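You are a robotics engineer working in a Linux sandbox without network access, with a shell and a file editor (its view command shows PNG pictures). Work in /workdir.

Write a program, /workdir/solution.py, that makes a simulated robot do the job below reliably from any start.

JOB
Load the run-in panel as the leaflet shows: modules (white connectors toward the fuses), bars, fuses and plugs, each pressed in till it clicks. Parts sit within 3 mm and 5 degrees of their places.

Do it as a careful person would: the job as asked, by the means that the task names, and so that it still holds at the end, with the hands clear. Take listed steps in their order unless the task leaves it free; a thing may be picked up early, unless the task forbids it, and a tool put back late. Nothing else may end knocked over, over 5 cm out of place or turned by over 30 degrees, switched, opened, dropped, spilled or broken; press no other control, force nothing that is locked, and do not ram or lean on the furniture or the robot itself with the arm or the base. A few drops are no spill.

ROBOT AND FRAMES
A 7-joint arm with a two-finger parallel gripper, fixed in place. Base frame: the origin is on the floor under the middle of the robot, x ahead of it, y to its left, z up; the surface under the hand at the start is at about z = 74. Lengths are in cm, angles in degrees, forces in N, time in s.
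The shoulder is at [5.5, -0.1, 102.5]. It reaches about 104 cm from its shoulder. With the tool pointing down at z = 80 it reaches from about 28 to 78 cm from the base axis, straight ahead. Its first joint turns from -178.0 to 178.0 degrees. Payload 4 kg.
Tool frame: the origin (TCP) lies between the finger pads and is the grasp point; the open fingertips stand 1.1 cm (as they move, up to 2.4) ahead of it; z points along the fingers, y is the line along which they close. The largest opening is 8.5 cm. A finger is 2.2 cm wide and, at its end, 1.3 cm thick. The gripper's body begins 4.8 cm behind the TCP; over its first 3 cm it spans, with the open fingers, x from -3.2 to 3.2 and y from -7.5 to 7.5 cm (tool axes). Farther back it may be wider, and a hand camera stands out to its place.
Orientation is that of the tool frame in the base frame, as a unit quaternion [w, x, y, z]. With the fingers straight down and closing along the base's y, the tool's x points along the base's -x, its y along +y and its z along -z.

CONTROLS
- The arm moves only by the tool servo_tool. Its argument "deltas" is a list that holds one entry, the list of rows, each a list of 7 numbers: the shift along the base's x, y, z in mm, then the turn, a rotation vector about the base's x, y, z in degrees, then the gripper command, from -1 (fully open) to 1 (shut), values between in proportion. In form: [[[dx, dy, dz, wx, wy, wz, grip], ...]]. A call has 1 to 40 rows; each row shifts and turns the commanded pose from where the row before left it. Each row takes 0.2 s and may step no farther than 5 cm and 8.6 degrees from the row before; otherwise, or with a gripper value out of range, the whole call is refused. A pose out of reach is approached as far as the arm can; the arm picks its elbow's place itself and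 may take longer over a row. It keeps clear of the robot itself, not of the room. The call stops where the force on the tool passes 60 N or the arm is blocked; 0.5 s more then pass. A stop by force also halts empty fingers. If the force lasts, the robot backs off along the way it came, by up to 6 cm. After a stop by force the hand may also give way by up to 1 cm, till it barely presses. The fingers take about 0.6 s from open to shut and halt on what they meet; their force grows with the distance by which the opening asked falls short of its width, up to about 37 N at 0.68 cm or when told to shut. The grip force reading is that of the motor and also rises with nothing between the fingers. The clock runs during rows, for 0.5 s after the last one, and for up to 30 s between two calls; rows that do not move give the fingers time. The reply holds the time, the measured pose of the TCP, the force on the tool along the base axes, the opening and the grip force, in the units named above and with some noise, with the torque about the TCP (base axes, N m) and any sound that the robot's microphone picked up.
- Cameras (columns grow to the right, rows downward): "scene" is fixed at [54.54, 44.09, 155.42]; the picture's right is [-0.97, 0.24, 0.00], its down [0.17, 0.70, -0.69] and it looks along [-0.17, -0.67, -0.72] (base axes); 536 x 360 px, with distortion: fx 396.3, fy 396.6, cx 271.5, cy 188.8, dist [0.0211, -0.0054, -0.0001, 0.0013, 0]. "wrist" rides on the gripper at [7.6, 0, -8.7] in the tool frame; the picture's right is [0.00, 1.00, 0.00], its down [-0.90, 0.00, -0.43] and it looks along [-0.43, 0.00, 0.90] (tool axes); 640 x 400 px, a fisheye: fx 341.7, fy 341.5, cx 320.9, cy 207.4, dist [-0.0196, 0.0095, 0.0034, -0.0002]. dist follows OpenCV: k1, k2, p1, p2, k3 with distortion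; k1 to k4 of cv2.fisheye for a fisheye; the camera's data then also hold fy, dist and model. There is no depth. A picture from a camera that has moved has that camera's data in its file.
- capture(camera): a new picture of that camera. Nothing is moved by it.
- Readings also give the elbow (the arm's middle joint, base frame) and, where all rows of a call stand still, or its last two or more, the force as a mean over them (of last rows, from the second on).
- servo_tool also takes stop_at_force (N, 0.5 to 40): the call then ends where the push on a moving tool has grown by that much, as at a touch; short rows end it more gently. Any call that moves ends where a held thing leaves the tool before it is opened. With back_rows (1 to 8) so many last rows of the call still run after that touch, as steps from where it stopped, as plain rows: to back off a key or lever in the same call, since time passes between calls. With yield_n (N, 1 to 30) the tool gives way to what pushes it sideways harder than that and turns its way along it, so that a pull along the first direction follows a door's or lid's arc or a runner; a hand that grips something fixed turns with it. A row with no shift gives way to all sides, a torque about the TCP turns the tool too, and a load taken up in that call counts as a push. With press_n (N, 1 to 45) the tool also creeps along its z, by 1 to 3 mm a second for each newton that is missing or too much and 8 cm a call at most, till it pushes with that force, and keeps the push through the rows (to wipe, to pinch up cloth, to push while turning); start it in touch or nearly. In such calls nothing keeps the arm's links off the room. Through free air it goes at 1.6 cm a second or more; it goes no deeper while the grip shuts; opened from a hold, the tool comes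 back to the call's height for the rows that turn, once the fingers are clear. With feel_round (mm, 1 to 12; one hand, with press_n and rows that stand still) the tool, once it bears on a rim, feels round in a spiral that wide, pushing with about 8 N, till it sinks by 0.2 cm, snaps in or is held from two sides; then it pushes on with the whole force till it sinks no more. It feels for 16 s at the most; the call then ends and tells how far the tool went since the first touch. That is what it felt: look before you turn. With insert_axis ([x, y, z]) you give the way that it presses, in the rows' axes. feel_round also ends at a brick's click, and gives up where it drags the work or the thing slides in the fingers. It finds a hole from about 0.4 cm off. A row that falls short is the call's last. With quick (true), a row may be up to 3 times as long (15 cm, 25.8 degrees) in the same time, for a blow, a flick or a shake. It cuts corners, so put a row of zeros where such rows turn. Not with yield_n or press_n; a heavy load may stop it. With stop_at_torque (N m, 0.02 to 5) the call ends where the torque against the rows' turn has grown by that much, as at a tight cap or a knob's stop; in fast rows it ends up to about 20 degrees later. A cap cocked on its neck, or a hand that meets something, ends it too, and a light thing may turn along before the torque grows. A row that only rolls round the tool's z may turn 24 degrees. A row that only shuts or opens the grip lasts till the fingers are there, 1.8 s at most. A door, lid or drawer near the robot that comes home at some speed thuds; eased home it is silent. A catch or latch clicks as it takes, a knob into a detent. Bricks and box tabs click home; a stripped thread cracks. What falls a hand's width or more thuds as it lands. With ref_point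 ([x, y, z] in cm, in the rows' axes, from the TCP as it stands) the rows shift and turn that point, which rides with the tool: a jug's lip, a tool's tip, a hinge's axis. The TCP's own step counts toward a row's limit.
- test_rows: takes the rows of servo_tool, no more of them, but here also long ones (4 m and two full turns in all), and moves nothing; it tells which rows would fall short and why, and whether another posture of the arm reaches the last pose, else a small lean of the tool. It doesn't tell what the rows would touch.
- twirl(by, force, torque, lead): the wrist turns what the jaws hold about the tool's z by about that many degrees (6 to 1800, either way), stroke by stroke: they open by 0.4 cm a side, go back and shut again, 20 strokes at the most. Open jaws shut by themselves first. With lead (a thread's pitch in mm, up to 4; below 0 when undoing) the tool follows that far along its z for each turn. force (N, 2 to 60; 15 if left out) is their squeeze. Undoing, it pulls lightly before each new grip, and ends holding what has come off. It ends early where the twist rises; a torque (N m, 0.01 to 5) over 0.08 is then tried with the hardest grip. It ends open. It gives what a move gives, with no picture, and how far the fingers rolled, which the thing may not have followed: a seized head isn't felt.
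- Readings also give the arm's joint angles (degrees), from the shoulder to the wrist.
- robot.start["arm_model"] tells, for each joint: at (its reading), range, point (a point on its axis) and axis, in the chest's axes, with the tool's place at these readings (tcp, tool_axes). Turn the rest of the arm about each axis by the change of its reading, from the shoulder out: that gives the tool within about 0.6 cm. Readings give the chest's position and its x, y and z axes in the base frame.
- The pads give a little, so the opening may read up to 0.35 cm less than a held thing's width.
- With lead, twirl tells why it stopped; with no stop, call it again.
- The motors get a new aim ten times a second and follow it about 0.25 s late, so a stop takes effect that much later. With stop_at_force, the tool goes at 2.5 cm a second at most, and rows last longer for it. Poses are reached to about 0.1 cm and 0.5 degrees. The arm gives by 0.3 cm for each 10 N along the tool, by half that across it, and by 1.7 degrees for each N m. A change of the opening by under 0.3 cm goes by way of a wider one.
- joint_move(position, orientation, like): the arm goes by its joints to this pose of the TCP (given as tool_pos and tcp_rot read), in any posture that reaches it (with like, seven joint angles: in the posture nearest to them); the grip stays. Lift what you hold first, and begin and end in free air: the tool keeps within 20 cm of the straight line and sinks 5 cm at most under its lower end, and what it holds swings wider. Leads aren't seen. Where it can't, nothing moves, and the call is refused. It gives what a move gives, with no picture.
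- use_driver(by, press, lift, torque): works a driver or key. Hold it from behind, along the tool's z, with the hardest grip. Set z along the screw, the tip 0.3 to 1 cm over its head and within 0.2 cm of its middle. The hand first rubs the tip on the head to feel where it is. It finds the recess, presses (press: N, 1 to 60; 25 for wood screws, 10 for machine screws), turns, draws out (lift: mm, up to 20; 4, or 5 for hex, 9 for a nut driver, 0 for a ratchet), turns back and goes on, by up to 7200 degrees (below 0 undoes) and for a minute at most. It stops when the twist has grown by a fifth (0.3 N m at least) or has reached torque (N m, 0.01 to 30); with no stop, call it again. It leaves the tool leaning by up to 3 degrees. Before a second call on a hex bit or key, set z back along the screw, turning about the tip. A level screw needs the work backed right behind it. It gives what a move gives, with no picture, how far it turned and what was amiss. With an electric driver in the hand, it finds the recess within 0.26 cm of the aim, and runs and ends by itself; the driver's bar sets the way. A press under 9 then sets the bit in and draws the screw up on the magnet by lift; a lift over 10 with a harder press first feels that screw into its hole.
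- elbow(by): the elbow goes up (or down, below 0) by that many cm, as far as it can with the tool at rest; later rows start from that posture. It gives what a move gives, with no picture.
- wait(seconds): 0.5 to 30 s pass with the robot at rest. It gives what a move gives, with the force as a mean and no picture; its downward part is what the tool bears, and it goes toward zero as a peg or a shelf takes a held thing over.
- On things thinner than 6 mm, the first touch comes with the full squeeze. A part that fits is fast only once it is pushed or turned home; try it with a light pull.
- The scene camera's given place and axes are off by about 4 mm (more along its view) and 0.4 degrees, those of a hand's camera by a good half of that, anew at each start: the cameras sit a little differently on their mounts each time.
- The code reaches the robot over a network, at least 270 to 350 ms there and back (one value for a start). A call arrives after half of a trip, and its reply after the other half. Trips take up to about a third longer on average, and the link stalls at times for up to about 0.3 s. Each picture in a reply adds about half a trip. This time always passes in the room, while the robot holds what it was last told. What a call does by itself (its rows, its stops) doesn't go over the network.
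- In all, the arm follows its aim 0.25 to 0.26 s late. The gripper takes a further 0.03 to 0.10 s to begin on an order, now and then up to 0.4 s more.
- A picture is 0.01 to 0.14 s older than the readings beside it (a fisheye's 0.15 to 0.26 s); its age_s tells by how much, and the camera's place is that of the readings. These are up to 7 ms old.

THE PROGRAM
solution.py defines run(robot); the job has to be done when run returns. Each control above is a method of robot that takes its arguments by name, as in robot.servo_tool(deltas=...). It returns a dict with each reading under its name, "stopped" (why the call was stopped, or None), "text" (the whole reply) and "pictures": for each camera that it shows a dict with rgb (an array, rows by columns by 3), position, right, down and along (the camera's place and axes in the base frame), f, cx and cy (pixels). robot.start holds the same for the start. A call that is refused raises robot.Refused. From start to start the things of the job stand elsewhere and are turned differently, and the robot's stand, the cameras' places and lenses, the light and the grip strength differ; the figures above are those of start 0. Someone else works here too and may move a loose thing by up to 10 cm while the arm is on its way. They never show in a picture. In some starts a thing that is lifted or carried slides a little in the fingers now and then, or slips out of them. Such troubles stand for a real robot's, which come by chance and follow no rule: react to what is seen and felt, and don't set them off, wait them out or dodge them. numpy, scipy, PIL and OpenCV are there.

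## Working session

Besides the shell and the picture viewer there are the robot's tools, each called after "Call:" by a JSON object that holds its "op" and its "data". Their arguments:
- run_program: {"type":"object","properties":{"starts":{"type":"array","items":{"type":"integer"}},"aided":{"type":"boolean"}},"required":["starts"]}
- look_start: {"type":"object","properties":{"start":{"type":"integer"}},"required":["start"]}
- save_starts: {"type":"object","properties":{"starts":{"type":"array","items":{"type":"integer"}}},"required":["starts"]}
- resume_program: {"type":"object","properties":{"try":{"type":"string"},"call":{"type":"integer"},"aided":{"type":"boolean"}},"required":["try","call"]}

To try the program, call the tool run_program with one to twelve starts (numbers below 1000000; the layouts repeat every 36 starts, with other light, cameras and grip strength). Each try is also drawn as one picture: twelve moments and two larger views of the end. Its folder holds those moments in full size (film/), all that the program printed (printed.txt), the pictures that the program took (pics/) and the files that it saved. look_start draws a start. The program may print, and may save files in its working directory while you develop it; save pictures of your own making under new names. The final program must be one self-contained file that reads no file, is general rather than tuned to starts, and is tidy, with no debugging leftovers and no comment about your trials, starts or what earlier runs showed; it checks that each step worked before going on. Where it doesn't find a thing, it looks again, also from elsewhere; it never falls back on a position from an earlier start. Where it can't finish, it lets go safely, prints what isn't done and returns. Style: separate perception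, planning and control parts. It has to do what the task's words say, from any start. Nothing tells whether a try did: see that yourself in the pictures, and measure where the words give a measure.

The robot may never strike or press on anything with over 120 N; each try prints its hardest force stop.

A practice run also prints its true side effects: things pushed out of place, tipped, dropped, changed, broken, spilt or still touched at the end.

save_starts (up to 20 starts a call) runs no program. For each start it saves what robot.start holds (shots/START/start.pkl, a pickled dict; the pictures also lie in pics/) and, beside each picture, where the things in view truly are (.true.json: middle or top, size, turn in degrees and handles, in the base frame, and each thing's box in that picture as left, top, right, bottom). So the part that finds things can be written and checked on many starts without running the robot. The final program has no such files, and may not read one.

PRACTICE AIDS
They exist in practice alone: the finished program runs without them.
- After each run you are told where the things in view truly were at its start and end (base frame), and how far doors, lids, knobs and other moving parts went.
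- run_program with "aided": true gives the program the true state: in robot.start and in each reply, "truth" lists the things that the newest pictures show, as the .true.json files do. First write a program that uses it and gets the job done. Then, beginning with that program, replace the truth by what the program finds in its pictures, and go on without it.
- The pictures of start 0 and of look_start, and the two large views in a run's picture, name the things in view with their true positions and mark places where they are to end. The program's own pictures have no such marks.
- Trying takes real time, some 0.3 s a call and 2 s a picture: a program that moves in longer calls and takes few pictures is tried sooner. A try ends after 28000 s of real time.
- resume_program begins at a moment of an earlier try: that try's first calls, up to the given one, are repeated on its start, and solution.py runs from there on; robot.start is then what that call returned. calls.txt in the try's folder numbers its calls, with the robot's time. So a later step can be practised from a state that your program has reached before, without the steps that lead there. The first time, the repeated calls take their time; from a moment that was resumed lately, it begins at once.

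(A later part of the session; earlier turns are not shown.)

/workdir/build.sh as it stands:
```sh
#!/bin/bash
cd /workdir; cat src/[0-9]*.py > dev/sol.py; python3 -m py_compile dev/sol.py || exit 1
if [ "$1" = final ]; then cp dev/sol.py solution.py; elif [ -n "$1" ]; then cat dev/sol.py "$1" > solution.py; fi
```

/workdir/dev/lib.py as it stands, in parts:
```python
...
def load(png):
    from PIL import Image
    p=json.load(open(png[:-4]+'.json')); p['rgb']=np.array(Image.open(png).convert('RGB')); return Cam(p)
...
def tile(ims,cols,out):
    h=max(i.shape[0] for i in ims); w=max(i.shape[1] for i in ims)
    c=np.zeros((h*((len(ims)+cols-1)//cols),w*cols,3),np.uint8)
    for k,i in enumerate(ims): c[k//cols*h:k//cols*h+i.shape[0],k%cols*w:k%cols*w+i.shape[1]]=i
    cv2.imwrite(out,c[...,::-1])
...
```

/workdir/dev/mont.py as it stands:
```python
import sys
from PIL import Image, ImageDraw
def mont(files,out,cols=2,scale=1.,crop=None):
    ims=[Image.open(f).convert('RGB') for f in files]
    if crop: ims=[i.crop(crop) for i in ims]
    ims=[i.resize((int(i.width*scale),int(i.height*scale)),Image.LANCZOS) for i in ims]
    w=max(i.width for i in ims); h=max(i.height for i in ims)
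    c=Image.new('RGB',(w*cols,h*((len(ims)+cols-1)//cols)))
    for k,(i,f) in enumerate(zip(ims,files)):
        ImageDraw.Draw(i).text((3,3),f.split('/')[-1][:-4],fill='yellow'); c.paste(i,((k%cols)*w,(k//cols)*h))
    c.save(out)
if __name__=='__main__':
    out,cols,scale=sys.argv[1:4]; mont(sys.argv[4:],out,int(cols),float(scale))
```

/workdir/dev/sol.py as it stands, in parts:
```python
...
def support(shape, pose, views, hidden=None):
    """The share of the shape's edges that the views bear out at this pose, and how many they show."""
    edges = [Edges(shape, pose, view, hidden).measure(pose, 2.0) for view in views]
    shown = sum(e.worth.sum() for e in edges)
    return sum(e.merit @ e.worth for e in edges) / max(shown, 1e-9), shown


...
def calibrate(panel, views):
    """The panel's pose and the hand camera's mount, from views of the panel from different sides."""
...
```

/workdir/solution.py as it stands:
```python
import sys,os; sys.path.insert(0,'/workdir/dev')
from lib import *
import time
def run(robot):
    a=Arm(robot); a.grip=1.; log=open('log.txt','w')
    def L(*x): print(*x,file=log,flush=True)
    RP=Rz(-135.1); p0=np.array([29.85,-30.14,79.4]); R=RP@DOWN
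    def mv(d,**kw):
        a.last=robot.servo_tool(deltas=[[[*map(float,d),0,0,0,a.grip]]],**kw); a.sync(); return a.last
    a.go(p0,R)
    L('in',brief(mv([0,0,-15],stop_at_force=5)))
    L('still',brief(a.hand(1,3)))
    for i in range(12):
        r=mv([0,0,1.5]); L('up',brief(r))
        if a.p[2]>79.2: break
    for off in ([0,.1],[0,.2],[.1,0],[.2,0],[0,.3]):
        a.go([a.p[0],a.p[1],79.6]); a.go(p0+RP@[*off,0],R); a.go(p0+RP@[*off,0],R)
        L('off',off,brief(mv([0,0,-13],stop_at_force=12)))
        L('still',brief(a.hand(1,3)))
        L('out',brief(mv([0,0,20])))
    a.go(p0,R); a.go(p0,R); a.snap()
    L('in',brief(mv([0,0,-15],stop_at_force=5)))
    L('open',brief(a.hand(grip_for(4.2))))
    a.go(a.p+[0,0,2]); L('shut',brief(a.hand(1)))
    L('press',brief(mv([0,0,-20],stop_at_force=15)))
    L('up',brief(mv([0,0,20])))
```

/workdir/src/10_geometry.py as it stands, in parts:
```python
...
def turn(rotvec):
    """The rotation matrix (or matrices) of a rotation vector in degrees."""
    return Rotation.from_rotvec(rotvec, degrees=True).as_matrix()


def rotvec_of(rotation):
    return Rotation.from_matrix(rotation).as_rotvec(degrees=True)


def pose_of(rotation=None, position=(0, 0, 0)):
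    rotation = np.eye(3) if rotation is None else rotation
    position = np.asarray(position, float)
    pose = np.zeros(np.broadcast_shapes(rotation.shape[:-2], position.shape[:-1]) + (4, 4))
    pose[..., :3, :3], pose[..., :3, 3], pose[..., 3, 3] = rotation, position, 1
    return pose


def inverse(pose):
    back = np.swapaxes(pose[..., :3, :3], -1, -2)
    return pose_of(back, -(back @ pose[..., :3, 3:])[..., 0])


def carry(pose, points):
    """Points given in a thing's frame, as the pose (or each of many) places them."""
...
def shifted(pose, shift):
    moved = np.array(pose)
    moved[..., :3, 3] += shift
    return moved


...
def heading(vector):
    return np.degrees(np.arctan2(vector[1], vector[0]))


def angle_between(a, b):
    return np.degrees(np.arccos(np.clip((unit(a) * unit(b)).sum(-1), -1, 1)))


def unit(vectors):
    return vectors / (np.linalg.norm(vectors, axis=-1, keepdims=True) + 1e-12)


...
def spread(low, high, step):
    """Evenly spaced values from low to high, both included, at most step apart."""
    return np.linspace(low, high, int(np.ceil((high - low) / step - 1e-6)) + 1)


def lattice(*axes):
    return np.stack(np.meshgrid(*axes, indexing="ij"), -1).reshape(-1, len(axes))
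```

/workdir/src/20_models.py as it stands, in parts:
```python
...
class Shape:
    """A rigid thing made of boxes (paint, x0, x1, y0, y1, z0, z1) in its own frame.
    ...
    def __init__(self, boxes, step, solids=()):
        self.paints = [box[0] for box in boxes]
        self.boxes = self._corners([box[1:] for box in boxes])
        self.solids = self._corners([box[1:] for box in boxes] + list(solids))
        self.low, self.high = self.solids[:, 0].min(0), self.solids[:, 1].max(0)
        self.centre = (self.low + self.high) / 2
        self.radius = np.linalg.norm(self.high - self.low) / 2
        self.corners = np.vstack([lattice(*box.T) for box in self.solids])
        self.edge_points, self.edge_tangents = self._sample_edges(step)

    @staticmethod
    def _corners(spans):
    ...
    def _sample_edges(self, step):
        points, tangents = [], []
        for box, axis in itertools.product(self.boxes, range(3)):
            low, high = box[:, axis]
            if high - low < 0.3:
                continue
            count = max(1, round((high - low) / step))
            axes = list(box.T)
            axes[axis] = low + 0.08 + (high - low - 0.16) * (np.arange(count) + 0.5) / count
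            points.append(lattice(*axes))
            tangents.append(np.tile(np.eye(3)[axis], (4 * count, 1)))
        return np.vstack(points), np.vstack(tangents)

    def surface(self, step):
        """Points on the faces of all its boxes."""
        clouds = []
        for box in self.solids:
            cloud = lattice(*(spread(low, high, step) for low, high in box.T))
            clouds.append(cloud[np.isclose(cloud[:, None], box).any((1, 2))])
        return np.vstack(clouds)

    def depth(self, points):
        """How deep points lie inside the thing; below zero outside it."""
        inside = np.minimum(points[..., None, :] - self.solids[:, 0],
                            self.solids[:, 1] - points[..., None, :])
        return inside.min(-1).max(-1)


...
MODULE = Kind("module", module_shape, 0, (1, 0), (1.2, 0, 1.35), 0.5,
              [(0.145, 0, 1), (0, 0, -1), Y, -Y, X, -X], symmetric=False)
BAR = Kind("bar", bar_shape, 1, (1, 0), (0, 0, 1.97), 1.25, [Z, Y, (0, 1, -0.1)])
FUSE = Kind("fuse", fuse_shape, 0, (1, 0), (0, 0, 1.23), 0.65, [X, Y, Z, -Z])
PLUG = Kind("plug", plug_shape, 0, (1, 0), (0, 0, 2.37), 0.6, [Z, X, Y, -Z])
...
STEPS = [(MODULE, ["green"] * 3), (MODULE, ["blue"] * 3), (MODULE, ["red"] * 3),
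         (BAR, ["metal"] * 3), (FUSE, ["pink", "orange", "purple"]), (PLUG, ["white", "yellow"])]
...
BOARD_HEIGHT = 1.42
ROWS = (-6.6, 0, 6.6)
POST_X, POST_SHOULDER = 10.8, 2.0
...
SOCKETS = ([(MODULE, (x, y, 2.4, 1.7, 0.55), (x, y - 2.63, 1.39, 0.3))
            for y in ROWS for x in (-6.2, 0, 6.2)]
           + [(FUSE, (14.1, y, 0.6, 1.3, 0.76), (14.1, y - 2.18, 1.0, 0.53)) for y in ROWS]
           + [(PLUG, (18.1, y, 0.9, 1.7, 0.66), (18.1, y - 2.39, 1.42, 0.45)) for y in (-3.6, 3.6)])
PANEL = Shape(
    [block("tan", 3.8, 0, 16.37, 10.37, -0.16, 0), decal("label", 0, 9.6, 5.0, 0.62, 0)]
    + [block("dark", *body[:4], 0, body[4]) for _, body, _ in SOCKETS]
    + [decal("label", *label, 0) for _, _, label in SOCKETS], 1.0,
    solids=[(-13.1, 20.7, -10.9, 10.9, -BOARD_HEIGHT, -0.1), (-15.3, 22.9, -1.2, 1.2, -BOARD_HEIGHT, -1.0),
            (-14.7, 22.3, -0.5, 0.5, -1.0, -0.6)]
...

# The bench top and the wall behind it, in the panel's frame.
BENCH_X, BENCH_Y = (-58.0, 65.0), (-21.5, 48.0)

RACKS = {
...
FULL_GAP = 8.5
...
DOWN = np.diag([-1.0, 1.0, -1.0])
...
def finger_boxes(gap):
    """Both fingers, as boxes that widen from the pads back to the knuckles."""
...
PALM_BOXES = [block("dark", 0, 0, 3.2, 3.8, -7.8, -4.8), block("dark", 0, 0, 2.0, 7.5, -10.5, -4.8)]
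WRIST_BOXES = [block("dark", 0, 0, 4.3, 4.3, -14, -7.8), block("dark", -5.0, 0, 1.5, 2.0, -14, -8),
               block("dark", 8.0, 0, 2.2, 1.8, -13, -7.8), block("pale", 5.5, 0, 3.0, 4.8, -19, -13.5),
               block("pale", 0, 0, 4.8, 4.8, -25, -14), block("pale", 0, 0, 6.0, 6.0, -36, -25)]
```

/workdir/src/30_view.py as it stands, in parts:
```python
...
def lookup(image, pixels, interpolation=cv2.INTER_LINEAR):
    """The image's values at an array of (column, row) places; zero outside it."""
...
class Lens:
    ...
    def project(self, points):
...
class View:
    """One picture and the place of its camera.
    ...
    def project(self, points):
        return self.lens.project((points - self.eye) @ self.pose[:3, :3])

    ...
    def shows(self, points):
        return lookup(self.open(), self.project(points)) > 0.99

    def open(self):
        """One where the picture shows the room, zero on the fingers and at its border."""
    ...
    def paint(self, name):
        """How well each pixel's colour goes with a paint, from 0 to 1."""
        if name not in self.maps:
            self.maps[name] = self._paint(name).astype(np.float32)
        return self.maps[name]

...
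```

View /workdir/v/a.png

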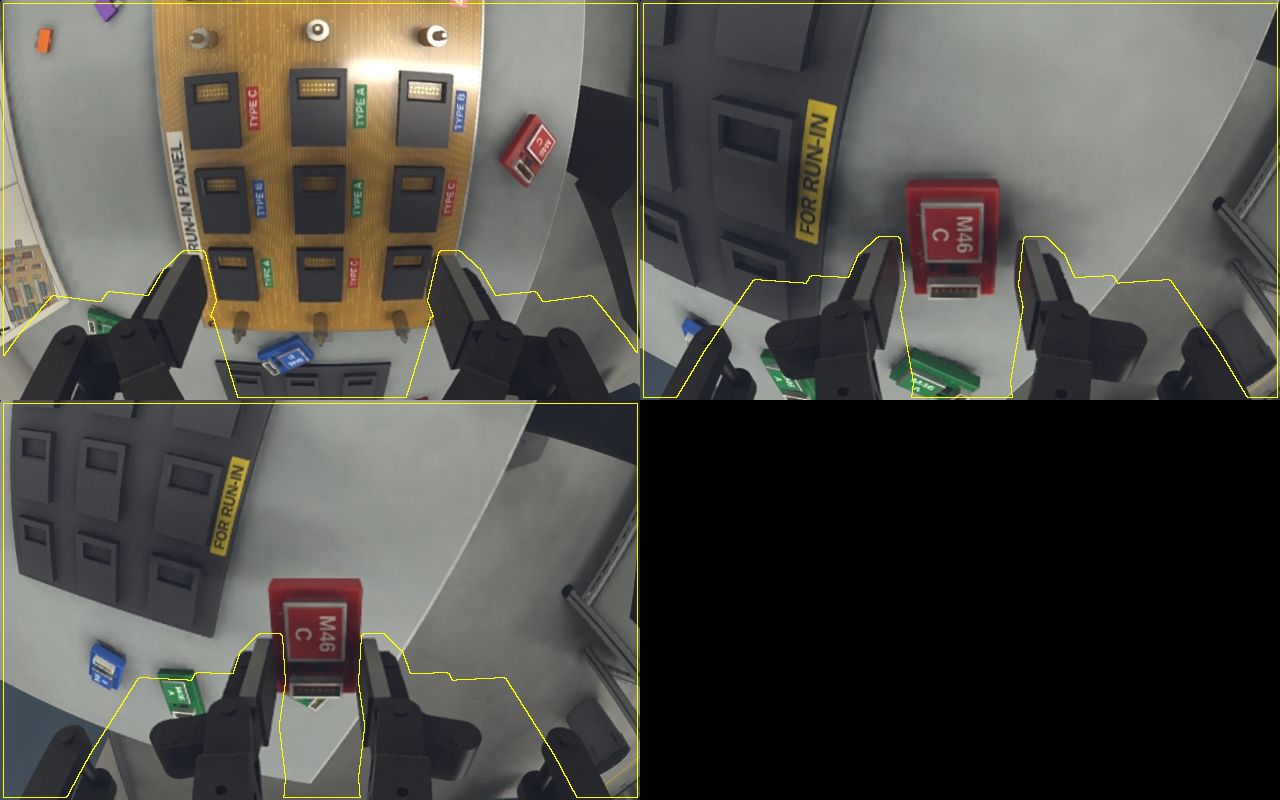

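```bash
cd /workdir; cat > src/50_fixtures.py <<'E'
# =============================================================================
# Perception: the panel, its labels, the racks and the leaflet
# =============================================================================

class Plan:
    """A grid of cells laid on a level plane: pictures as they would be from straight above."""

    def __init__(self, frame, xs, ys, cell):
        self.frame, self.cell = frame, cell
        flat = lattice(np.arange(*xs, cell), np.arange(*ys, cell))
        self.points = carry(frame, np.c_[flat, np.zeros(len(flat))]).reshape(len(np.arange(*xs, cell)), -1, 3)

    def mean(self, views, layer):
        """The mean of a layer over the views, sharper views counting for more; NaN where none shows it."""
        total, weights = 0, 1e-12
        for view in views:
            pixels = view.project(self.points)
            weight = (lookup(view.open(), pixels) > 0.99) * (30 / np.linalg.norm(self.points - view.eye, axis=2)) ** 4
            total, weights = total + weight * lookup(layer(view), pixels), weights + weight
        return np.where(weights > 1e-9, total / weights, np.nan).astype(np.float32)

    def match(self, values, pattern, radius, yaws):
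        """Per cell, how well `pattern` (a function of a thing's own points) fits there, and at what yaw."""
        steps = np.arange(-int(radius / self.cell), int(radius / self.cell) + 1) * self.cell
        offsets = lattice(steps, steps, [0])
        values = np.nan_to_num(values)
        best, best_yaw = np.full(values.shape, -np.inf), np.zeros(values.shape)
        for yaw in yaws:
            kernel = pattern(offsets @ turn(Z * yaw)).reshape(len(steps), -1).astype(np.float32)
            score = cv2.filter2D(values, -1, kernel / np.abs(kernel).sum(), borderType=cv2.BORDER_CONSTANT)
            best_yaw[score > best] = yaw
            best = np.maximum(best, score)
        return best, best_yaw

    def best(self, values, pattern, radius, yaws):
        scores, yaws = self.match(values, pattern, radius, yaws)
        cell = np.unravel_index(scores.argmax(), scores.shape)
        return pose_of(self.frame[:3, :3] @ turn(Z * yaws[cell]), self.points[cell]), scores[cell]


def covers(boxes, points, margin=0.0):
    """Whether points lie over any of the boxes."""
    flat = points[..., None, :2]
    return ((flat > boxes[:, 0, :2] - margin) & (flat < boxes[:, 1, :2] + margin)).all(-1).any(-1)


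def find_panel(views, bench_height):
    """The panel's rough pose by its tan board, or None."""
    board, sockets = PANEL.boxes[:1], PANEL.boxes[np.array(PANEL.paints) == "dark"]

    def pattern(points):
        return 2.0 * (covers(board, points) & ~covers(sockets, points)) - covers(board, points, 2.5)

    plan = Plan(pose_of(None, Z * (bench_height + BOARD_HEIGHT)), (-30, 100), (-100, 100), 0.5)
    tan = plan.mean(views, lambda view: 2 * view.paint("tan") - 1)
    pose, score = plan.best(tan, pattern, 27, np.arange(0, 360, 3))
    return pose if score > 0.35 else None


def read_labels(panel, views):
    """The seats of all parts as (kind, colour, pose), each colour read off the label by its socket."""
    seats = [(BAR, "metal", panel @ pose_of(None, (0, y, POST_SHOULDER))) for y in ROWS]
    for kind in (MODULE, FUSE, PLUG):
        colours = [colour for step_kind, step in STEPS if step_kind is kind for colour in step]
        sockets = [socket[1:] for socket in SOCKETS if socket[0] is kind]
        likeness = np.zeros((len(sockets), len(colours)))
        for row, (_, (x, y, half_x, half_y)) in enumerate(sockets):
            patch = Plan(panel, (x - 0.9 * half_x, x + 0.9 * half_x), (y - 0.6 * half_y, y + 0.7 * half_y), 0.1)
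            for column, colour in enumerate(colours):
                likeness[row, column] = np.nan_to_num(patch.mean(views, lambda view: view.paint(colour))).mean()
        for row, column in zip(*linear_sum_assignment(likeness, maximize=True)):
            x, y, _, _, top = sockets[row][0]
            seats.append((kind, colours[column], panel @ pose_of(None, (x, y, top))))
    return seats


E
cat > src/70_reach.py <<'E'
# =============================================================================
# Planning: what the arm can reach, and where there is room
# =============================================================================

class Kinematics:
    """The arm as a shoulder, an elbow and a wrist, whose elbow may swivel about the line between them."""

    SWIVELS = np.arange(-75.0, 76, 15)
    AMPLE = 20.0

    def __init__(self, start):
        model = start["arm_model"]
        points = np.array(model["point"] + [model["tcp"]]) + start["chest position"]
        self.shoulder = np.array([*points[0, :2], points[1, 2]])
        self.upper, self.fore, self.hand = np.linalg.norm(np.diff(points[1::2], axis=0), axis=1)
        self.limits = np.array(model["range"])

    def forward(self, joints):
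        """The tool's poses at rows of joint angles."""
        angles = joints * [1, 1, -1, 1, -1, 1, -1] + [0, 0, 0, 0, 0, 0, 180]
        upper = Rotation.from_euler("ZY", angles[:, :2], degrees=True).as_matrix()
        fore = upper @ Rotation.from_euler("ZY", angles[:, 2:4], degrees=True).as_matrix()
        tool = fore @ Rotation.from_euler("ZYZ", angles[:, 4:], degrees=True).as_matrix()
        return pose_of(tool, self.shoulder + self.upper * upper[..., 2] + self.fore * fore[..., 2]
                       + self.hand * tool[..., 2])

    def postures(self, poses):
        """Joint angles for each pose, swivel and side of the wrist, and the degrees that each has to spare."""
        wrist = (poses[:, :3, 3] - self.hand * poses[:, :3, 2] - self.shoulder)[:, None]
        cosine = ((wrist ** 2).sum(-1) - self.upper ** 2 - self.fore ** 2) / (2 * self.upper * self.fore)
        bend = np.arccos(np.clip(cosine, -1, 1))
        line = unit(wrist)
        above = unit(Z - line * line[..., 2:])
        swivel = np.radians(self.SWIVELS)[:, None]
        outward = np.cos(swivel) * above + np.sin(swivel) * np.cross(line, above)
        rise = np.arctan2(self.fore * np.sin(bend), self.upper + self.fore * np.cos(bend))[..., None]
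        upper = np.cos(rise) * line + np.sin(rise) * outward
        fore, hinge = unit(wrist - self.upper * upper), np.cross(outward, line)
        side = np.where(np.cross(Z, upper + 1e-9)[..., None, :] @ hinge[..., None] < 0, -1, 1)[..., 0, 0]
        q1, q2 = np.arctan2(side * upper[..., 1], side * upper[..., 0]), side * np.arccos(upper[..., 2])
        level = np.stack([-np.sin(q1), np.cos(q1), 0 * q1], -1)
        q3 = -np.arctan2((np.cross(level, hinge) * upper).sum(-1), (level * hinge).sum(-1))
        rest = np.stack([np.cross(hinge, fore), hinge, fore], -2) @ (poses[:, None, :3, :3] * [-1, -1, 1])
        joints = np.degrees(np.concatenate([
            np.stack([q1, q2, q3, bend + 0 * q1, -np.arctan2(flip * rest[..., 1, 2], flip * rest[..., 0, 2]),
                      flip * np.arccos(np.clip(rest[..., 2, 2], -1, 1)),
                      -np.arctan2(flip * rest[..., 2, 1], -flip * rest[..., 2, 0])], -1) for flip in (1, -1)], 1))
        slack = np.minimum(joints - self.limits[:, 0], self.limits[:, 1] - joints).min(-1)
        # An elbow or a wrist that is nearly straight can't follow a straight line.
        return joints, np.minimum(slack, np.minimum(joints[..., 3] - 14, np.abs(joints[..., 5]) - 10))

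    def solve(self, *path):
        """Per row of poses: joint angles for the first of the path from which the arm can follow it, and their strain.

        The strain is 0 for an easy posture, 1 close to a limit and infinite out of reach.
        """
        joints, slack = self.postures(path[0])
        for poses in path[1:]:
            later, spare = self.postures(poses)
            slack = np.where(np.abs(later - joints).max(-1) < 60, np.minimum(slack, spare), -1)
        strain = ((1 - np.minimum(slack / self.AMPLE, 1)) ** 2 + 0.3 * (np.tile(self.SWIVELS, 2) / 75) ** 2
                  + 0.3 * (joints[..., 4] / 180) ** 2)
        strain[slack < 2] = np.inf
        best = np.arange(len(joints)), strain.argmin(1)
        return joints[best], strain[best]


class Terrain:
    """The height of whatever stands at each spot of the bench and around it."""

    CELL = 0.1
    CORNER, CELLS = np.array([-80.0, -70.0]), (1700, 1400)

    def __init__(self, bench, heights=None):
        self.bench, self.widened = bench, {}
        self.heights = np.full(self.CELLS, bench[2, 3], np.float32) if heights is None else heights.copy()

    def _cells(self, points):
        flat = (points[..., :2] - self.bench[:2, 3]) @ self.bench[:2, :2]
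        cells = np.clip(((flat - self.CORNER) / self.CELL).astype(int), 0, np.array(self.CELLS) - 1)
        return cells[..., 0], cells[..., 1]

    def plus(self, things):
        """A terrain with these things, as (shape, pose), on it too."""
        terrain = Terrain(self.bench, self.heights)
        for shape, pose in things:
            points = carry(pose, shape.surface(0.07))
            np.maximum.at(terrain.heights, self._cells(points), points[:, 2].astype(np.float32))
        return terrain

    def walled(self, xs, ys, height):
        """A terrain on which the space over this part of the bench's frame is taken up to a height."""
        terrain = Terrain(self.bench, self.heights)
        low, high = np.maximum((np.array([xs, ys]).T - self.CORNER) / self.CELL, 0).astype(int)
        part = terrain.heights[low[0]:high[0], low[1]:high[1]]
        np.maximum(part, height, out=part)
        return terrain

    def under(self, points, margin=0.0):
        """The greatest height within a margin of each point."""
        if margin not in self.widened:
            coarse = 1 if margin < 0.75 else 4
            blocks = cv2.dilate(self.heights, np.ones((coarse, coarse), np.uint8), anchor=(0, 0))[::coarse, ::coarse]
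            width = 2 * round(margin / self.CELL / coarse - 0.01) + 1
            disc = cv2.getStructuringElement(cv2.MORPH_ELLIPSE, (width, width))
            self.widened[margin] = cv2.dilate(np.ascontiguousarray(blocks), disc), coarse
        heights, coarse = self.widened[margin]
        rows, columns = self._cells(points)
        return heights[rows // coarse, columns // coarse]

    def room(self, poses, cloud, margin):
        """Per pose: the least height of a cloud's points over everything within a margin of them."""
        batches = np.array_split(poses, 1 + len(poses) * len(cloud) // 500_000)
        placed = (carry(batch, cloud) for batch in batches)
        return np.concatenate([(points[..., 2] - self.under(points, margin)).min(-1) for points in placed])


def hand_cloud(gap, step):
    return Shape(finger_boxes(gap) + PALM_BOXES + WRIST_BOXES, 9).surface(step)


class Router:
    """Finds places to look from, and ways for the hand through free air."""

    def __init__(self, kinematics, camera):
        self.kinematics, self.camera = kinematics, camera
        self.hand = np.vstack([hand_cloud(FULL_GAP, 2.5), Shape(finger_boxes(2), 9).surface(2.5)])

    def viewpoints(self, terrain, joints, target, distance, along=-Z, right=None):
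        """Tool poses, with joint angles, whose camera looks at the target; the best first.

        The camera should look `along` a direction and have the picture's `right` near the one asked for.
        """
        leans = np.vstack([np.zeros(3)] + [lean * turn(Z * np.arange(0, 360, 30)[:, None])[:, 0] for lean in (12, 25, 40, 55)])
        axes = (turn(leans)[:, None] @ DOWN @ turn(Z * np.arange(0, 360, 20)[:, None])).reshape(-1, 3, 3)
        poses = pose_of(axes, target - distance * axes[:, :, 2]) @ inverse(self.camera)
        postures, strain = self.kinematics.solve(poses)
        cost = strain + angle_between(axes[:, :, 2], along) / 20 + np.abs(postures - joints).max(1) / 120
        if right is not None:
            cost += angle_between(axes[:, :, 0], right) / 50
        order = np.argsort(cost)[:min(250, np.isfinite(cost).sum())]
        order = order[terrain.room(poses[order], self.hand, 3.0) > 1.5] if len(order) else order
        return [(poses[i], postures[i]) for i in order]

    def is_clear(self, terrain, start, end, cloud):
        """Whether the hand, and what it holds, stays clear as the joints go from one posture to another."""
        poses = self.kinematics.forward(np.linspace(start, end, 3 + int(np.abs(end - start).max() / 2)))
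        room = terrain.room(poses, cloud, 3.0)
        rise = np.minimum(np.arange(len(poses)), np.arange(len(poses))[::-1]) * 0.15
        return (room > np.minimum(2.5, min(room[0], room[-1]) - 0.3 + rise)).all()

    def routes(self, terrain, pose, joints, goal, posture, load=np.zeros((0, 3))):
        """Ways to a goal as lists of (pose, joint angles), from the most direct to the highest."""
        cloud = np.vstack([self.hand, load])
        hub = pose_of(DOWN @ turn(Z * (90 - heading(self.kinematics.shoulder - terrain.bench[:3, 3]))),
                      terrain.bench[:3, 3] + Z * 30)
        for lifts, via in itertools.chain(((pair, []) for pair in ((0, 0), (5, 0), (0, 5), (5, 5), (12, 12), (22, 22))),
                                          ((pair, [hub]) for pair in ((0, 0), (5, 5), (12, 12), (22, 22)))):
            stops = ([shifted(pose, Z * lifts[0])] if lifts[0] else []) + via
            stops += [shifted(goal, Z * lifts[1])] if lifts[1] else []
            route, last = [], joints
            for stop in stops:
                options, slack = (part[0] for part in self.kinematics.postures(stop[None]))
                like = posture if lifts[1] and stop is stops[-1] else last
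                nearest = np.argmin(np.abs(options - like).sum(1) + 1e4 * (slack < 0))
                last = options[nearest]
                route.append((stop, last) if slack[nearest] >= 0 else None)
            route.append((goal, posture))
            if None not in route:
                path = [joints] + [angles for _, angles in route]
                if all(self.is_clear(terrain, a, b, cloud) for a, b in zip(path, path[1:])):
                    yield route


E
cat > src/80_arm.py <<'E'
# =============================================================================
# Control: the arm
# =============================================================================

class Arm:
    """Sends moves to the robot and keeps its latest readings."""

    def __init__(self, robot):
        self.robot, self.grip, self.sounds = robot, -1.0, []
        self._note(robot.start)

    def _note(self, reply):
        w, x, y, z = reply["tcp_rot"]
        self.pose = pose_of(Rotation.from_quat([x, y, z, w]).as_matrix(), reply["tool_pos"])
        self.joints, self.force = np.array(reply["joint angles"]), np.array(reply["contact_force"])
        self.gap, self.stopped = reply["finger_gap"], reply["stopped"]
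        self.sounds += re.findall(r"snap|click|pop|thud", " ".join(re.findall(r"heard:.*", reply["text"])))

    def _servo(self, rows, **options):
        rows = [[float(value) for value in (*row, self.grip)] for row in rows]
        for first in range(0, len(rows), 40):
            self._note(self.robot.servo_tool(deltas=[rows[first:first + 40]], **options))
            if self.stopped:
                return False
        return True

    def jump(self, pose, joints):
        """Goes to a pose by the joints; tells whether it got there."""
        x, y, z, w = Rotation.from_matrix(pose[:3, :3]).as_quat()
        try:
            self._note(self.robot.joint_move(position=pose[:3, 3].tolist(), like=joints.tolist(),
                                             orientation=[float(value) for value in (w, x, y, z)]))
        except self.robot.Refused:
            return False
        return not self.stopped

    def shift(self, shift, rotvec=(0, 0, 0), step=2.5, **options):
        """Moves in a straight line, by `step` cm a row; tells whether nothing stopped it."""
        count = int(max(np.linalg.norm(shift) / step, np.linalg.norm(rotvec) / 6)) + 1
        return self._servo([np.r_[np.multiply(shift, 10), rotvec] / count] * count, **options)

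    def glide(self, pose, **options):
        return self.shift(pose[:3, 3] - self.pose[:3, 3], rotvec_of(pose[:3, :3] @ self.pose[:3, :3].T), **options)

    def open_to(self, gap):
        self.grip = float(np.clip(1 - gap / 4.26, -1, 1))
        self._servo([np.zeros(6)])

    def photo(self, camera, mount=None):
        picture = self.robot.capture(camera=camera)["pictures"][camera]
        return View(picture, self.pose, self.gap, mount) if camera == "wrist" else View(picture)


E
python3 - <<'E'
p='/workdir/src/20_models.py'; s=open(p).read()
s=s.replace('''        self.edge_points, self.edge_tangents = self._sample_edges(step)
''','''        self.edge_points, self.edge_tangents = self._sample_edges(step)
        self.surfaces = {}
''')
a=s.index('        clouds = []\n'); b=s.index('    def depth(')
s=s[:a]+'''        if step not in self.surfaces:
            faces = [lattice(*(span if other == axis else spread(*span, step) for other, span in enumerate(box.T)))
                     for box in self.solids for axis in range(3)]
            self.surfaces[step] = np.vstack(faces).astype(np.float32)
        return self.surfaces[step]

'''+s[b:]
s=s.replace('''            points.append(lattice(*axes))''','''            points.append(lattice(*axes))''')
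open(p,'w').write(s)
E
./build.sh; cat > dev/t3.py <<'E'
from dv import *
co=pickle.load(open('dev/coarse.pkl','rb'))
for s in range(36):
    st=pickle.load(open(f'shots/{s}/start.pkl','rb')); K=Kinematics(st)
    T=K.forward(np.array([st['joint angles']]))[0]
    t=time.time()
    vs=[View(st['pictures']['scene']),View(st['pictures']['wrist'],pose_of(DOWN,st['tool_pos']))]
    P=find_panel(vs,74.)
    q,sl=K.postures(T[None]); e=np.abs(K.forward(q[0])-T).max()
    print(s,(T[:3,3]-st['tool_pos']).round(1),round(e,5),None if P is None else ((P[:2,3]-co[s][0][:2]).round(1),round(heading(P[:3,0])%360)-co[s][1]),round(time.time()-t,1))
print(K.upper,K.fore,K.hand,len(Router(K,np.eye(4)).hand))
E
python3 dev/t3.py
```

```text
0 [-0.  -0.1  0.1] 0.0 (array([-1.2,  0.8]), 0) 4.0
1 [-0.3 -0.   0. ] 0.0 (array([-2.5,  0.2]), 0) 4.1
2 [-0.5  0.2  0.2] 0.0 (array([-0.7,  0.3]), 0) 3.6
3 [-0.3 -1.3 -0.9] 0.0 (array([-0.2,  0.3]), 0) 3.9
4 [-0.6  0.1  0.1] 0.0 (array([ 1.8, -0.2]), 0) 3.7
5 [ 0.2 -0.  -0. ] 0.0 (array([0. , 0.7]), 0) 3.9
6 [-0. -0.  0.] 0.0 (array([ 0.8, -0.7]), 0) 3.7
7 [-0.1 -0.   0. ] 0.0 (array([-0.2, -0.2]), 0) 4.3
8 [-0.1 -1.5 -0.8] 0.0 (array([ 0.3, -0.7]), 0) 3.5
9 [-0.2 -1.1 -1. ] 0.0 (array([0. , 0.2]), 0) 4.2
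10 [-0.1  0.   0. ] 0.0 (array([0.8, 0.3]), 0) 4.3
11 [-0.7 -0.   0.4] 0.0 (array([0.3, 0.3]), 0) 3.8
12 [-0.7  0.1  0.2] 0.0 (array([ 0.3, -0.7]), 0) 3.7
13 [-0.6 -0.   0.2] 0.0 (array([-0.2, -0.2]), 0) 4.4
14 [-0.2  0.1  0. ] 0.0 (array([-0.7, -0.7]), 0) 4.4
15 [ 1.2 -0.  -0.5] 0.0 (array([0.3, 0.8]), 0) 4.2
16 [ 0.4  0.1 -0.3] 0.0 (array([ 0.5, -0.8]), 0) 3.6
17 [ 1.5 -0.1 -0.7] 0.0 (array([-1. , -2.3]), 0) 4.4
18 [-0.1 -0.1  0. ] 0.0 (array([0.3, 1.3]), 0) 3.9
19 [-0.2 -0.1  0. ] 0.0 (array([0.3, 0.3]), 0) 3.9
20 [ 1.4  0.  -0.5] 0.0 (array([-1.2, -1.7]), 0) 3.7
21 [-0.1 -0.1  0. ] 0.0 (array([-0.2, -0.7]), 0) 3.7
22 [-0.1 -0.  -0. ] 0.0 (array([0.8, 0.8]), 0) 4.5
23 [ 1.2 -0.1 -0.5] 0.0 (array([-0.5, -1.3]), 0) 3.7
24 [-0.1 -0.1 -0. ] 0.0 (array([0.3, 0.3]), 0) 3.8
25 [-1.1  0.   0.4] 0.0 (array([0.3, 0.3]), 0) 3.7
26 [-0.9  0.1  0.4] 0.0 (array([ 1.3, -0.2]), 0) 3.7
27 [ 1.2  0.2 -0.5] 0.0 (array([-0.5,  0.2]), 0) 3.7
28 [-0.8 -0.   0.2] 0.0 (array([ 0.3, -0.2]), 0) 4.1
29 [-0.5 -0.   0.1] 0.0 (array([-1.2, -1.2]), 0) 4.1
30 [-0.2 -1.2 -0.9] 0.0 (array([-0.2,  0.8]), 0) 4.0
31 [-0.2 -0.   0.1] 0.0 (array([-1.2, -0.2]), 0) 4.2
32 [-0.5  0.3  0.3] 0.0 (array([-0.7,  0.8]), 0) 3.7
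33 [-0.1 -0.1  0. ] 0.0 (array([-0.7,  0.8]), 0) 3.6
34 [ 1.   0.  -0.6] 0.0 (array([-0.2,  0.3]), 0) 3.9
35 [-0.8 -0.1  0.3] 0.0 (array([0. , 0.2]), 0) 4.2
42.07559149911025 31.441513958459435 30.950006462034867 1496
```

```bash
cd /workdir; python3 - <<'E'
p='/workdir/src/50_fixtures.py'; s=open(p).read()
a=s.index('def find_panel'); b=s.index('def read_labels')
s=s[:a]+'''def find_panel(views, plan, yaws):
    """The panel's rough pose by its tan board, or None."""
    board, sockets = PANEL.boxes[:1], PANEL.boxes[np.array(PANEL.paints) == "dark"]

    def pattern(points):
        return 2.0 * (covers(board, points) & ~covers(sockets, points)) - covers(board, points, 2.5)

    pose, score = plan.best(plan.mean(views, lambda view: 2 * view.paint("tan") - 1), pattern, 27, yaws)
    return pose if score > 0.35 else None


'''+s[b:]
open(p,'w').write(s)
E
cat > src/90_job.py <<'E'
# =============================================================================
# Control: the job
# =============================================================================

class Trouble(Exception):
    """A step didn't work."""


class Scout:
    """Moves the hand through free air and gathers what its camera shows."""

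    def __init__(self, robot):
        self.arm, self.kinematics = Arm(robot), Kinematics(robot.start)
        pictures = robot.start["pictures"]
        self.first = [View(pictures["wrist"], self.arm.pose), View(pictures["scene"])]
        self.router = Router(self.kinematics, inverse(self.arm.pose) @ self.first[0].given)
        self.mount = np.eye(4)
        self.terrain = Terrain(pose_of(None, Z * BENCH_HEIGHT)).walled((-80, 90), (-70, 70), BENCH_HEIGHT + 22)

    def travel(self, goal, posture, load=np.zeros((0, 3))):
        for tried in range(4):
            routes = self.router.routes(self.terrain, self.arm.pose, self.arm.joints, goal, posture, load)
            route = next(itertools.islice(routes, tried, None), None)
            if route is None:
                break
            if all(self.arm.jump(*stop) for stop in route):
                return True
        return False

    def photo(self):
        return self.arm.photo("wrist", self.mount)

    def look(self, target, distance, along=-Z, right=None):
        """A list with a view of the target, or an empty one where the hand can't get there."""
        for pose, posture in self.router.viewpoints(self.terrain, self.arm.joints, target, distance, along, right)[:16:4]:
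            if self.travel(pose, posture):
                return [self.photo()]
        return []

    def find_panel(self):
        """The panel's rough pose, from the first pictures or else from a look around."""
        plan = Plan(pose_of(None, Z * (BENCH_HEIGHT + BOARD_HEIGHT)), (-30, 100), (-100, 100), 0.8)
        views = self.first
        for bearing in (0, -45, 45, -90, 90, None):
            panel = find_panel(views, plan, np.arange(0, 360, 5))
            if panel is not None:
                return panel
            if bearing is not None:
                views = views + self.look(turn(Z * bearing) @ (45 * X) + Z * BENCH_HEIGHT, 48)
        raise Trouble("the panel wasn't found")

    def measure_panel(self, panel):
        """The panel's exact pose and the views that gave it; calibrates the hand's camera on the way."""
        views = []
        for side in (Y, X, -Y, -X):
            along, right = panel[:3, :3] @ unit(0.45 * side - Z), panel[:3, :3] @ np.cross(side, Z)
            views += self.look(carry(panel, PANEL.centre) - 3 * panel[:3, :3] @ side, 25, along, right)
        panel = find_panel(views, Plan(panel, (-28, 28), (-28, 28), 0.25), np.r_[-8:9, 176:185:4])
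        if panel is None or len(views) < 3:
            raise Trouble("the panel wasn't seen well enough")
        panel, self.mount = calibrate(panel, views)
        return panel, views

    def survey(self, panel, spots=SURVEY_SPOTS):
        """Views of the whole bench."""
        return [view for x, y in spots
                for view in self.look(carry(panel, [x, y, -BOARD_HEIGHT]), 33, right=None)]


E
python3 - <<'E'
p='/workdir/src/20_models.py'; s=open(p).read()
s=s.replace('''# The bench top and the wall behind it, in the panel's frame.
BENCH_X, BENCH_Y = (-58.0, 65.0), (-21.5, 48.0)
''','''# The bench: about how high it is, and in the panel's frame its extent and spots to survey it from.
BENCH_HEIGHT = 74.0
BENCH_X, BENCH_Y = (-58.0, 65.0), (-21.5, 48.0)
SURVEY_SPOTS = [(-16, -8), (-40, -6), (-38, 18), (-12, 17), (18, 17), (46, 20), (48, -4), (24, -8)]
''')
open(p,'w').write(s)
p='/workdir/src/70_reach.py'; s=open(p).read()
s=s.replace('''def hand_cloud(gap, step):''','''def bare_terrain(panel, shoulder):
    """The bench with the panel on it, the wall behind it and the robot's own column."""
    bench = pose_of(turn(Z * heading(panel[:3, 0])), panel[:3, 3] - Z * BOARD_HEIGHT)
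    x, y, _ = carry(inverse(bench), shoulder)
    return (Terrain(bench).plus([(PANEL, panel)]).walled((-80, 90), (BENCH_Y[1], 70), 250)
            .walled((x - 5.5, x + 5.5), (y - 5.5, y + 5.5), shoulder[2] + 6))


def wary_terrain(terrain):
    """A terrain that leaves room for parts not yet seen, and for the leaflet wherever it stands."""
    floor = terrain.bench[2, 3]
    terrain = terrain.walled((-80, 90), (-70, 70), floor + 6)
    for y in range(16, 34, 2):
        terrain = terrain.walled((-28, 34), (y, 70), floor + min(27, 1.6 * (y - 14)))
    return terrain


def hand_cloud(gap, step):''')
open(p,'w').write(s)
E
cat > dev/rec.py <<'E'
"""Recording proxy: logs every call and reply, and saves views with the tool pose."""
import pickle,time,numpy as np
class Rec:
    def __init__(s,robot):
        s.r=robot; s.start=robot.start; s.Refused=robot.Refused; s.n=0; s.log=open('log.txt','a'); s.pk=open('rec.pkl','ab'); s.t0=time.time(); s.truth=robot.start.get('truth')
        pickle.dump(('start',{},robot.start),s.pk); s.pk.flush()
    def say(s,*a): print(*a,file=s.log,flush=True)
    def __getattr__(s,name):
        def call(**kw):
            s.n+=1
            try: r=getattr(s.r,name)(**kw)
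            except s.Refused as e:
                s.say(f'#{s.n} {name} REFUSED {str(e)[:200]}'); pickle.dump((name,kw,str(e)),s.pk); s.pk.flush(); raise
            pickle.dump((name,kw,r),s.pk); s.pk.flush()
            if r.get('truth'): s.truth=r['truth']
            if name=='capture': s.say(f'#{s.n} capture {kw["camera"]} real={time.time()-s.t0:.0f}')
            else:
                extra=[l[:90] for l in r['text'].split('\n') if not l.startswith(('t:','tool_pos','tcp_rot','contact_f','torque','finger_','joint','elbow','chest'))]
                o={k:v for k,v in kw.items() if k not in('deltas','position','orientation','like')}
                d=np.sum(kw['deltas'][0],0)[:3].round(1).tolist() if 'deltas' in kw else np.round(np.array(r['joint angles'])-kw['like']).astype(int).tolist() if 'like' in kw else ''
                s.say(f"#{s.n} {name[:5]} {d} {o or ''} t={r['t']} p={r['tool_pos']} F={r['contact_force']} gap={r['finger_gap']}",np.round(r['joint angles']).astype(int).tolist() if name=='joint_move' else '',extra or '')
            return r
        return call
def records(path):
    f=open(path,'rb')
    while True:
        try: yield pickle.load(f)
        except EOFError: return
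E
cat > dev/x_survey.py <<'E'
import sys; sys.path.insert(0,'/workdir/dev')
from rec import Rec
def run(robot):
    robot=Rec(robot); sc=Scout(robot)
    panel=sc.find_panel()
    sc.terrain=wary_terrain(bare_terrain(panel,sc.kinematics.shoulder))
    panel,views=sc.measure_panel(panel)
    robot.say('panel',panel[:3,3].round(2),rotvec_of(panel[:3,:3]).round(2),'mount',sc.mount[:3,3].round(2),rotvec_of(sc.mount[:3,:3]).round(2),support(PANEL,panel,views))
    views+=sc.survey(panel)
    print(len(views),''.join(c[0] for k,c,p in read_labels(panel,views)))
E
./build.sh dev/x_survey.py
```

```text
(no output)
```

Call:
{"op": "run_program", "data": {"starts": [0,3,1]}}

```text
start 0: the program ran to its end; ended at 55 s after 27 calls; force stops 0; side effects: none; picture: runs/007_start0/film.png
truly, at the start (base frame, cm): plug-in module middle [63.5, 1.7, 74.8], turned 66.0 degrees; plug-in module middle [53.4, 4.5, 74.8], turned 122.0 degrees; plug-in module middle [61.7, -39.7, 74.8], turned -64.0 degrees; plug-in module middle [68.7, -3.4, 74.8], turned -151.0 degrees; plug-in module middle [33.6, -14.1, 74.8], turned 80.0 degrees; plug-in module middle [49.5, -24.6, 74.8], turned -17.0 degrees; plug-in module middle [47.5, -4.7, 74.8], turned 65.0 degrees; plug-in module middle [21.5, -25.6, 74.8], turned 9.0 degrees; plug-in module middle [73.4, -25.2, 74.8], turned -37.0 degrees; hold-down bar middle [11.6, -54.2, 76.2], turned -137.0 degrees; hold-down bar middle [-2.5, -49.0, 75.0], turned 62.0 degrees; hold-down bar middle [21.3, -77.3, 75.0], turned -136.0 degrees; fuse middle [35.2, -55.0, 74.3], turned -14.0 degrees; fuse middle [41.0, -59.3, 74.3], turned 115.0 degrees; fuse middle [2.5, -54.1, 74.3], turned -84.0 degrees; supply link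 middle [23.0, -68.9, 75.5], turned -178.0 degrees
truly, at the end (base frame, cm): plug-in module middle [63.5, 1.7, 74.8], turned 66.0 degrees; plug-in module middle [53.4, 4.5, 74.8], turned 122.0 degrees; plug-in module middle [61.7, -39.7, 74.8], turned -64.0 degrees; plug-in module middle [68.7, -3.4, 74.8], turned -151.0 degrees; plug-in module middle [33.6, -14.1, 74.8], turned 80.0 degrees; plug-in module middle [49.5, -24.6, 74.8], turned -17.0 degrees; plug-in module middle [47.5, -4.7, 74.8], turned 65.0 degrees; plug-in module middle [21.5, -25.6, 74.8], turned 9.0 degrees; plug-in module middle [73.4, -25.2, 74.8], turned -37.0 degrees; hold-down bar middle [11.6, -54.2, 76.2], turned -137.0 degrees; hold-down bar middle [-2.5, -49.0, 75.0], turned 62.0 degrees; hold-down bar middle [21.3, -77.3, 75.0], turned -136.0 degrees; fuse middle [35.2, -55.0, 74.3], turned -14.0 degrees; fuse middle [41.0, -59.3, 74.3], turned 115.0 degrees; fuse middle [2.5, -54.1, 74.3], turned -84.0 degrees; supply link middle [23.0, -68.9, 75.5], turned -178.0 degrees
12 mmmbrbrgggbrpopwy

start 3: the program ran to its end; ended at 61 s after 27 calls; force stops 0; side effects: none; picture: runs/007_start3/film.png
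truly, at the start (base frame, cm): plug-in module middle [45.7, 4.2, 74.8], turned 146.0 degrees; plug-in module middle [40.9, -2.0, 74.8], turned 105.0 degrees; plug-in module middle [51.2, -20.8, 74.8], turned 56.0 degrees; plug-in module middle [74.5, -19.9, 74.8], turned 93.0 degrees; plug-in module middle [63.6, -20.1, 74.8], turned 58.0 degrees; plug-in module middle [41.3, -12.6, 75.4], turned 36.0 degrees; plug-in module middle [65.5, 7.4, 74.8], turned 50.0 degrees; plug-in module middle [68.9, -12.3, 74.8], turned 72.0 degrees; plug-in module middle [60.3, -27.5, 74.8], turned 97.0 degrees; hold-down bar middle [21.5, -69.9, 75.0], turned -156.0 degrees; hold-down bar middle [-5.4, -46.7, 75.0], turned 69.0 degrees; hold-down bar middle [10.1, -56.1, 76.2], turned -135.0 degrees; fuse middle [33.6, -54.6, 74.3], turned 124.0 degrees; fuse middle [9.4, -30.9, 74.3], turned 156.0 degrees; fuse middle [-7.3, -60.1, 74.3], turned -56.0 degrees; supply link middle [5.6, -74.1, 75.5], turned 152.0 degrees
truly, at the end (base frame, cm): plug-in module middle [45.7, 4.2, 74.8], turned 146.0 degrees; plug-in module middle [40.9, -2.0, 74.8], turned 105.0 degrees; plug-in module middle [51.2, -20.8, 74.8], turned 56.0 degrees; plug-in module middle [74.5, -19.9, 74.8], turned 93.0 degrees; plug-in module middle [63.6, -20.1, 74.8], turned 58.0 degrees; plug-in module middle [41.3, -12.6, 75.4], turned 36.0 degrees; plug-in module middle [65.5, 7.4, 74.8], turned 50.0 degrees; plug-in module middle [68.9, -12.3, 74.8], turned 72.0 degrees; hold-down bar middle [21.5, -69.9, 75.0], turned -156.0 degrees; hold-down bar middle [-5.4, -46.7, 75.0], turned 69.0 degrees; hold-down bar middle [10.1, -56.1, 76.2], turned -135.0 degrees; fuse middle [33.6, -54.6, 74.3], turned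 124.0 degrees; fuse middle [9.4, -30.9, 74.3], turned 156.0 degrees; fuse middle [-7.3, -60.1, 74.3], turned -56.0 degrees; supply link middle [5.6, -74.1, 75.5], turned 152.0 degrees; loopback plug middle [12.2, -25.1, 75.5], turned -79.0 degrees
12 mmmbrbrgggbrpopwy

start 1: the program ran to its end; ended at 57 s after 28 calls; force stops 0; side effects: none; picture: runs/007_start1/film.png
truly, at the start (base frame, cm): plug-in module middle [61.7, 9.6, 75.3], turned 26.0 degrees; plug-in module middle [57.6, 21.3, 74.8], turned 93.0 degrees; plug-in module middle [62.8, 50.5, 74.8], turned -42.0 degrees; plug-in module middle [52.1, 52.4, 74.8], turned 27.0 degrees; plug-in module middle [73.6, 25.7, 74.8], turned -95.0 degrees; plug-in module middle [61.1, -1.5, 75.4], turned 47.0 degrees; plug-in module middle [47.2, 22.8, 74.8], turned 177.0 degrees; plug-in module middle [39.8, 21.1, 75.2], turned 150.0 degrees; plug-in module middle [65.7, 25.7, 74.8], turned 23.0 degrees; hold-down bar middle [35.2, -29.3, 75.0], turned 103.0 degrees; hold-down bar middle [47.0, -32.5, 76.2], turned -90.0 degrees; hold-down bar middle [67.1, -45.1, 75.0], turned -3.0 degrees; fuse middle [55.0, -40.1, 74.3], turned 151.0 degrees; fuse middle [66.9, -21.8, 74.3], turned -118.0 degrees; fuse middle [78.9, -38.4, 74.3], turned -66.0 degrees; supply link middle [41.2, -45.3, 75.5], turned 177.0 degrees
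truly, at the end (base frame, cm): plug-in module middle [61.7, 9.6, 75.3], turned 26.0 degrees; plug-in module middle [57.6, 21.3, 74.8], turned 93.0 degrees; plug-in module middle [62.8, 50.5, 74.8], turned -42.0 degrees; plug-in module middle [52.1, 52.4, 74.8], turned 27.0 degrees; plug-in module middle [73.6, 25.7, 74.8], turned -95.0 degrees; plug-in module middle [61.1, -1.5, 75.4], turned 47.0 degrees; plug-in module middle [47.2, 22.8, 74.8], turned 177.0 degrees; plug-in module middle [39.8, 21.1, 75.2], turned 150.0 degrees; plug-in module middle [65.7, 25.7, 74.8], turned 23.0 degrees; hold-down bar middle [35.2, -29.3, 75.0], turned 103.0 degrees; hold-down bar middle [47.0, -32.5, 76.2], turned -90.0 degrees; hold-down bar middle [67.1, -45.1, 75.0], turned -3.0 degrees; fuse middle [55.0, -40.1, 74.3], turned 151.0 degrees; fuse middle [66.9, -21.8, 74.3], turned -118.0 degrees; fuse middle [78.9, -38.4, 74.3], turned -66.0 degrees; supply link middle [41.2, -45.3, 75.5], turned 177.0 degrees
12 mmmbrbrgggbrpopwy
```

```bash
cd /workdir; ls -lt --time-style=full-iso runs/*/log.txt | head -4; cat runs/*_start3/log.txt
```

```text
-rw-r--r-- 1 agent agent 2450 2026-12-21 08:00:41.708026696 +0000 runs/007_start1/log.txt
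-rw-r--r-- 1 agent agent 2355 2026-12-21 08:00:40.980026671 +0000 runs/007_start3/log.txt
-rw-r--r-- 1 agent agent 2369 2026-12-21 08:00:38.664026591 +0000 runs/007_start0/log.txt
-rw-r--r-- 1 agent agent 5479 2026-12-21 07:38:36.267981015 +0000 runs/006_start0/log.txt
#1 joint [5, -3, 5, 2, 7, -2, -5]  t=7.5 p=[27.95, -25.38, 90.24] F=[-0.5, 0.8, 0.9] gap=8.51 [22, 9, 80, 144, -53, 14, 56] 
#2 capture wrist real=10
#3 joint [2, 0, 3, 0, -1, -1, 1]  t=18.8 p=[41.09, -22.54, 87.68] F=[-0.5, 0.4, -0.3] gap=8.51 [-6, 48, 3, 88, 34, 82, -136] 
#4 capture wrist real=19
#5 joint [0, -1, 0, 1, 0, 0, 1]  t=22.4 p=[39.37, -35.01, 89.22] F=[-0.6, 0.1, 0.7] gap=8.51 [-36, 61, 17, 48, -4, 109, -160] 
#6 capture wrist real=23
#7 joint [0, -1, 1, 1, 0, 0, 1]  t=25.4 p=[26.01, -37.85, 88.7] F=[-0.7, -0.3, -0.4] gap=8.51 [-65, 49, 20, 75, -30, 95, -153] 
#8 capture wrist real=27
panel [ 35.16 -27.05  75.44] [-5.0000e-02  5.0000e-02 -1.3489e+02] mount [-0.04  0.08 -0.09] [ 0.11  0.06 -0.04] (np.float64(0.5719001167698391), np.float64(2292.4))
#9 joint [0, 0, 1, 0, 0, 0, 1]  t=33.6 p=[43.5, -8.49, 95.93] F=[-0.1, -0.4, 1.3] gap=8.51 [-2, 30, 1, 88, 13, 83, -151] 
#10 capture wrist real=39
#11 joint [1, 0, 2, 0, -1, 0, 1]  t=37.0 p=[59.15, 8.65, 95.89] F=[0.4, -0.3, 0.6] gap=8.51 [23, 41, 2, 68, 22, 82, -117] 
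#12 capture wrist real=43
#13 joint [0, 0, 0, 0, 0, 0, 0]  t=40.6 p=[73.64, -9.96, 95.88] F=[0.5, -0.5, 0.3] gap=8.51 [2, 50, 0, 50, 25, 73, -78] 
#14 capture wrist real=48
#15 joint [1, 0, 2, 0, -1, 0, 1]  t=43.5 p=[56.68, -27.65, 95.91] F=[-0.2, -0.3, 0.3] gap=8.51 [-15, 41, 2, 68, 25, 74, -102] 
#16 capture wrist real=52
#17 joint [2, 0, 4, 0, -2, -1, 2]  t=46.6 p=[36.44, -49.38, 100.91] F=[0.9, 0.0, -1.0] gap=8.51 [-44, 36, 4, 68, 24, 74, -90] 
#18 joint [1, 0, 3, 0, -2, -1, 2]  t=48.0 p=[36.47, -49.43, 95.9] F=[-0.8, -0.4, 0.0] gap=8.51 [-44, 38, 3, 73, 25, 68, -93] 
#19 capture wrist real=57
#20 joint [2, 0, 3, 0, -2, -1, 1]  t=50.1 p=[36.46, -49.44, 100.95] F=[-0.4, 0.2, -0.3] gap=8.51 [-44, 36, 3, 68, 24, 74, -90] 
#21 joint [1, 0, 3, 0, -2, 0, 1]  t=52.8 p=[18.85, -71.37, 100.92] F=[0.7, -0.8, 0.0] gap=8.51 [-70, 53, 3, 36, 20, 79, -60] 
#22 joint [1, 0, 3, 0, -3, 0, 1]  t=54.2 p=[18.8, -71.36, 95.91] F=[0.5, 0.1, 0.7] gap=8.51 [-70, 53, 4, 44, 20, 70, -63] 
#23 capture wrist real=64
#24 joint [2, 0, 4, 0, -3, -1, 2]  t=57.5 p=[1.46, -57.67, 95.95] F=[0.4, -0.4, 0.1] gap=8.51 [-79, 39, 4, 71, 24, 70, -96] 
#25 capture wrist real=69
#26 joint [3, 0, 4, 0, -1, -1, 2]  t=60.6 p=[15.64, -37.8, 95.88] F=[-0.4, 0.1, 0.1] gap=8.51 [-54, 22, 4, 102, 24, 68, -123] 
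#27 capture wrist real=73
```

```bash
cd /workdir
python3 dev/mont.py v/a.png 3 .95 $(ls runs/007_start3/pics/*wrist.png | tail -12)
```

```text
(no output)
```

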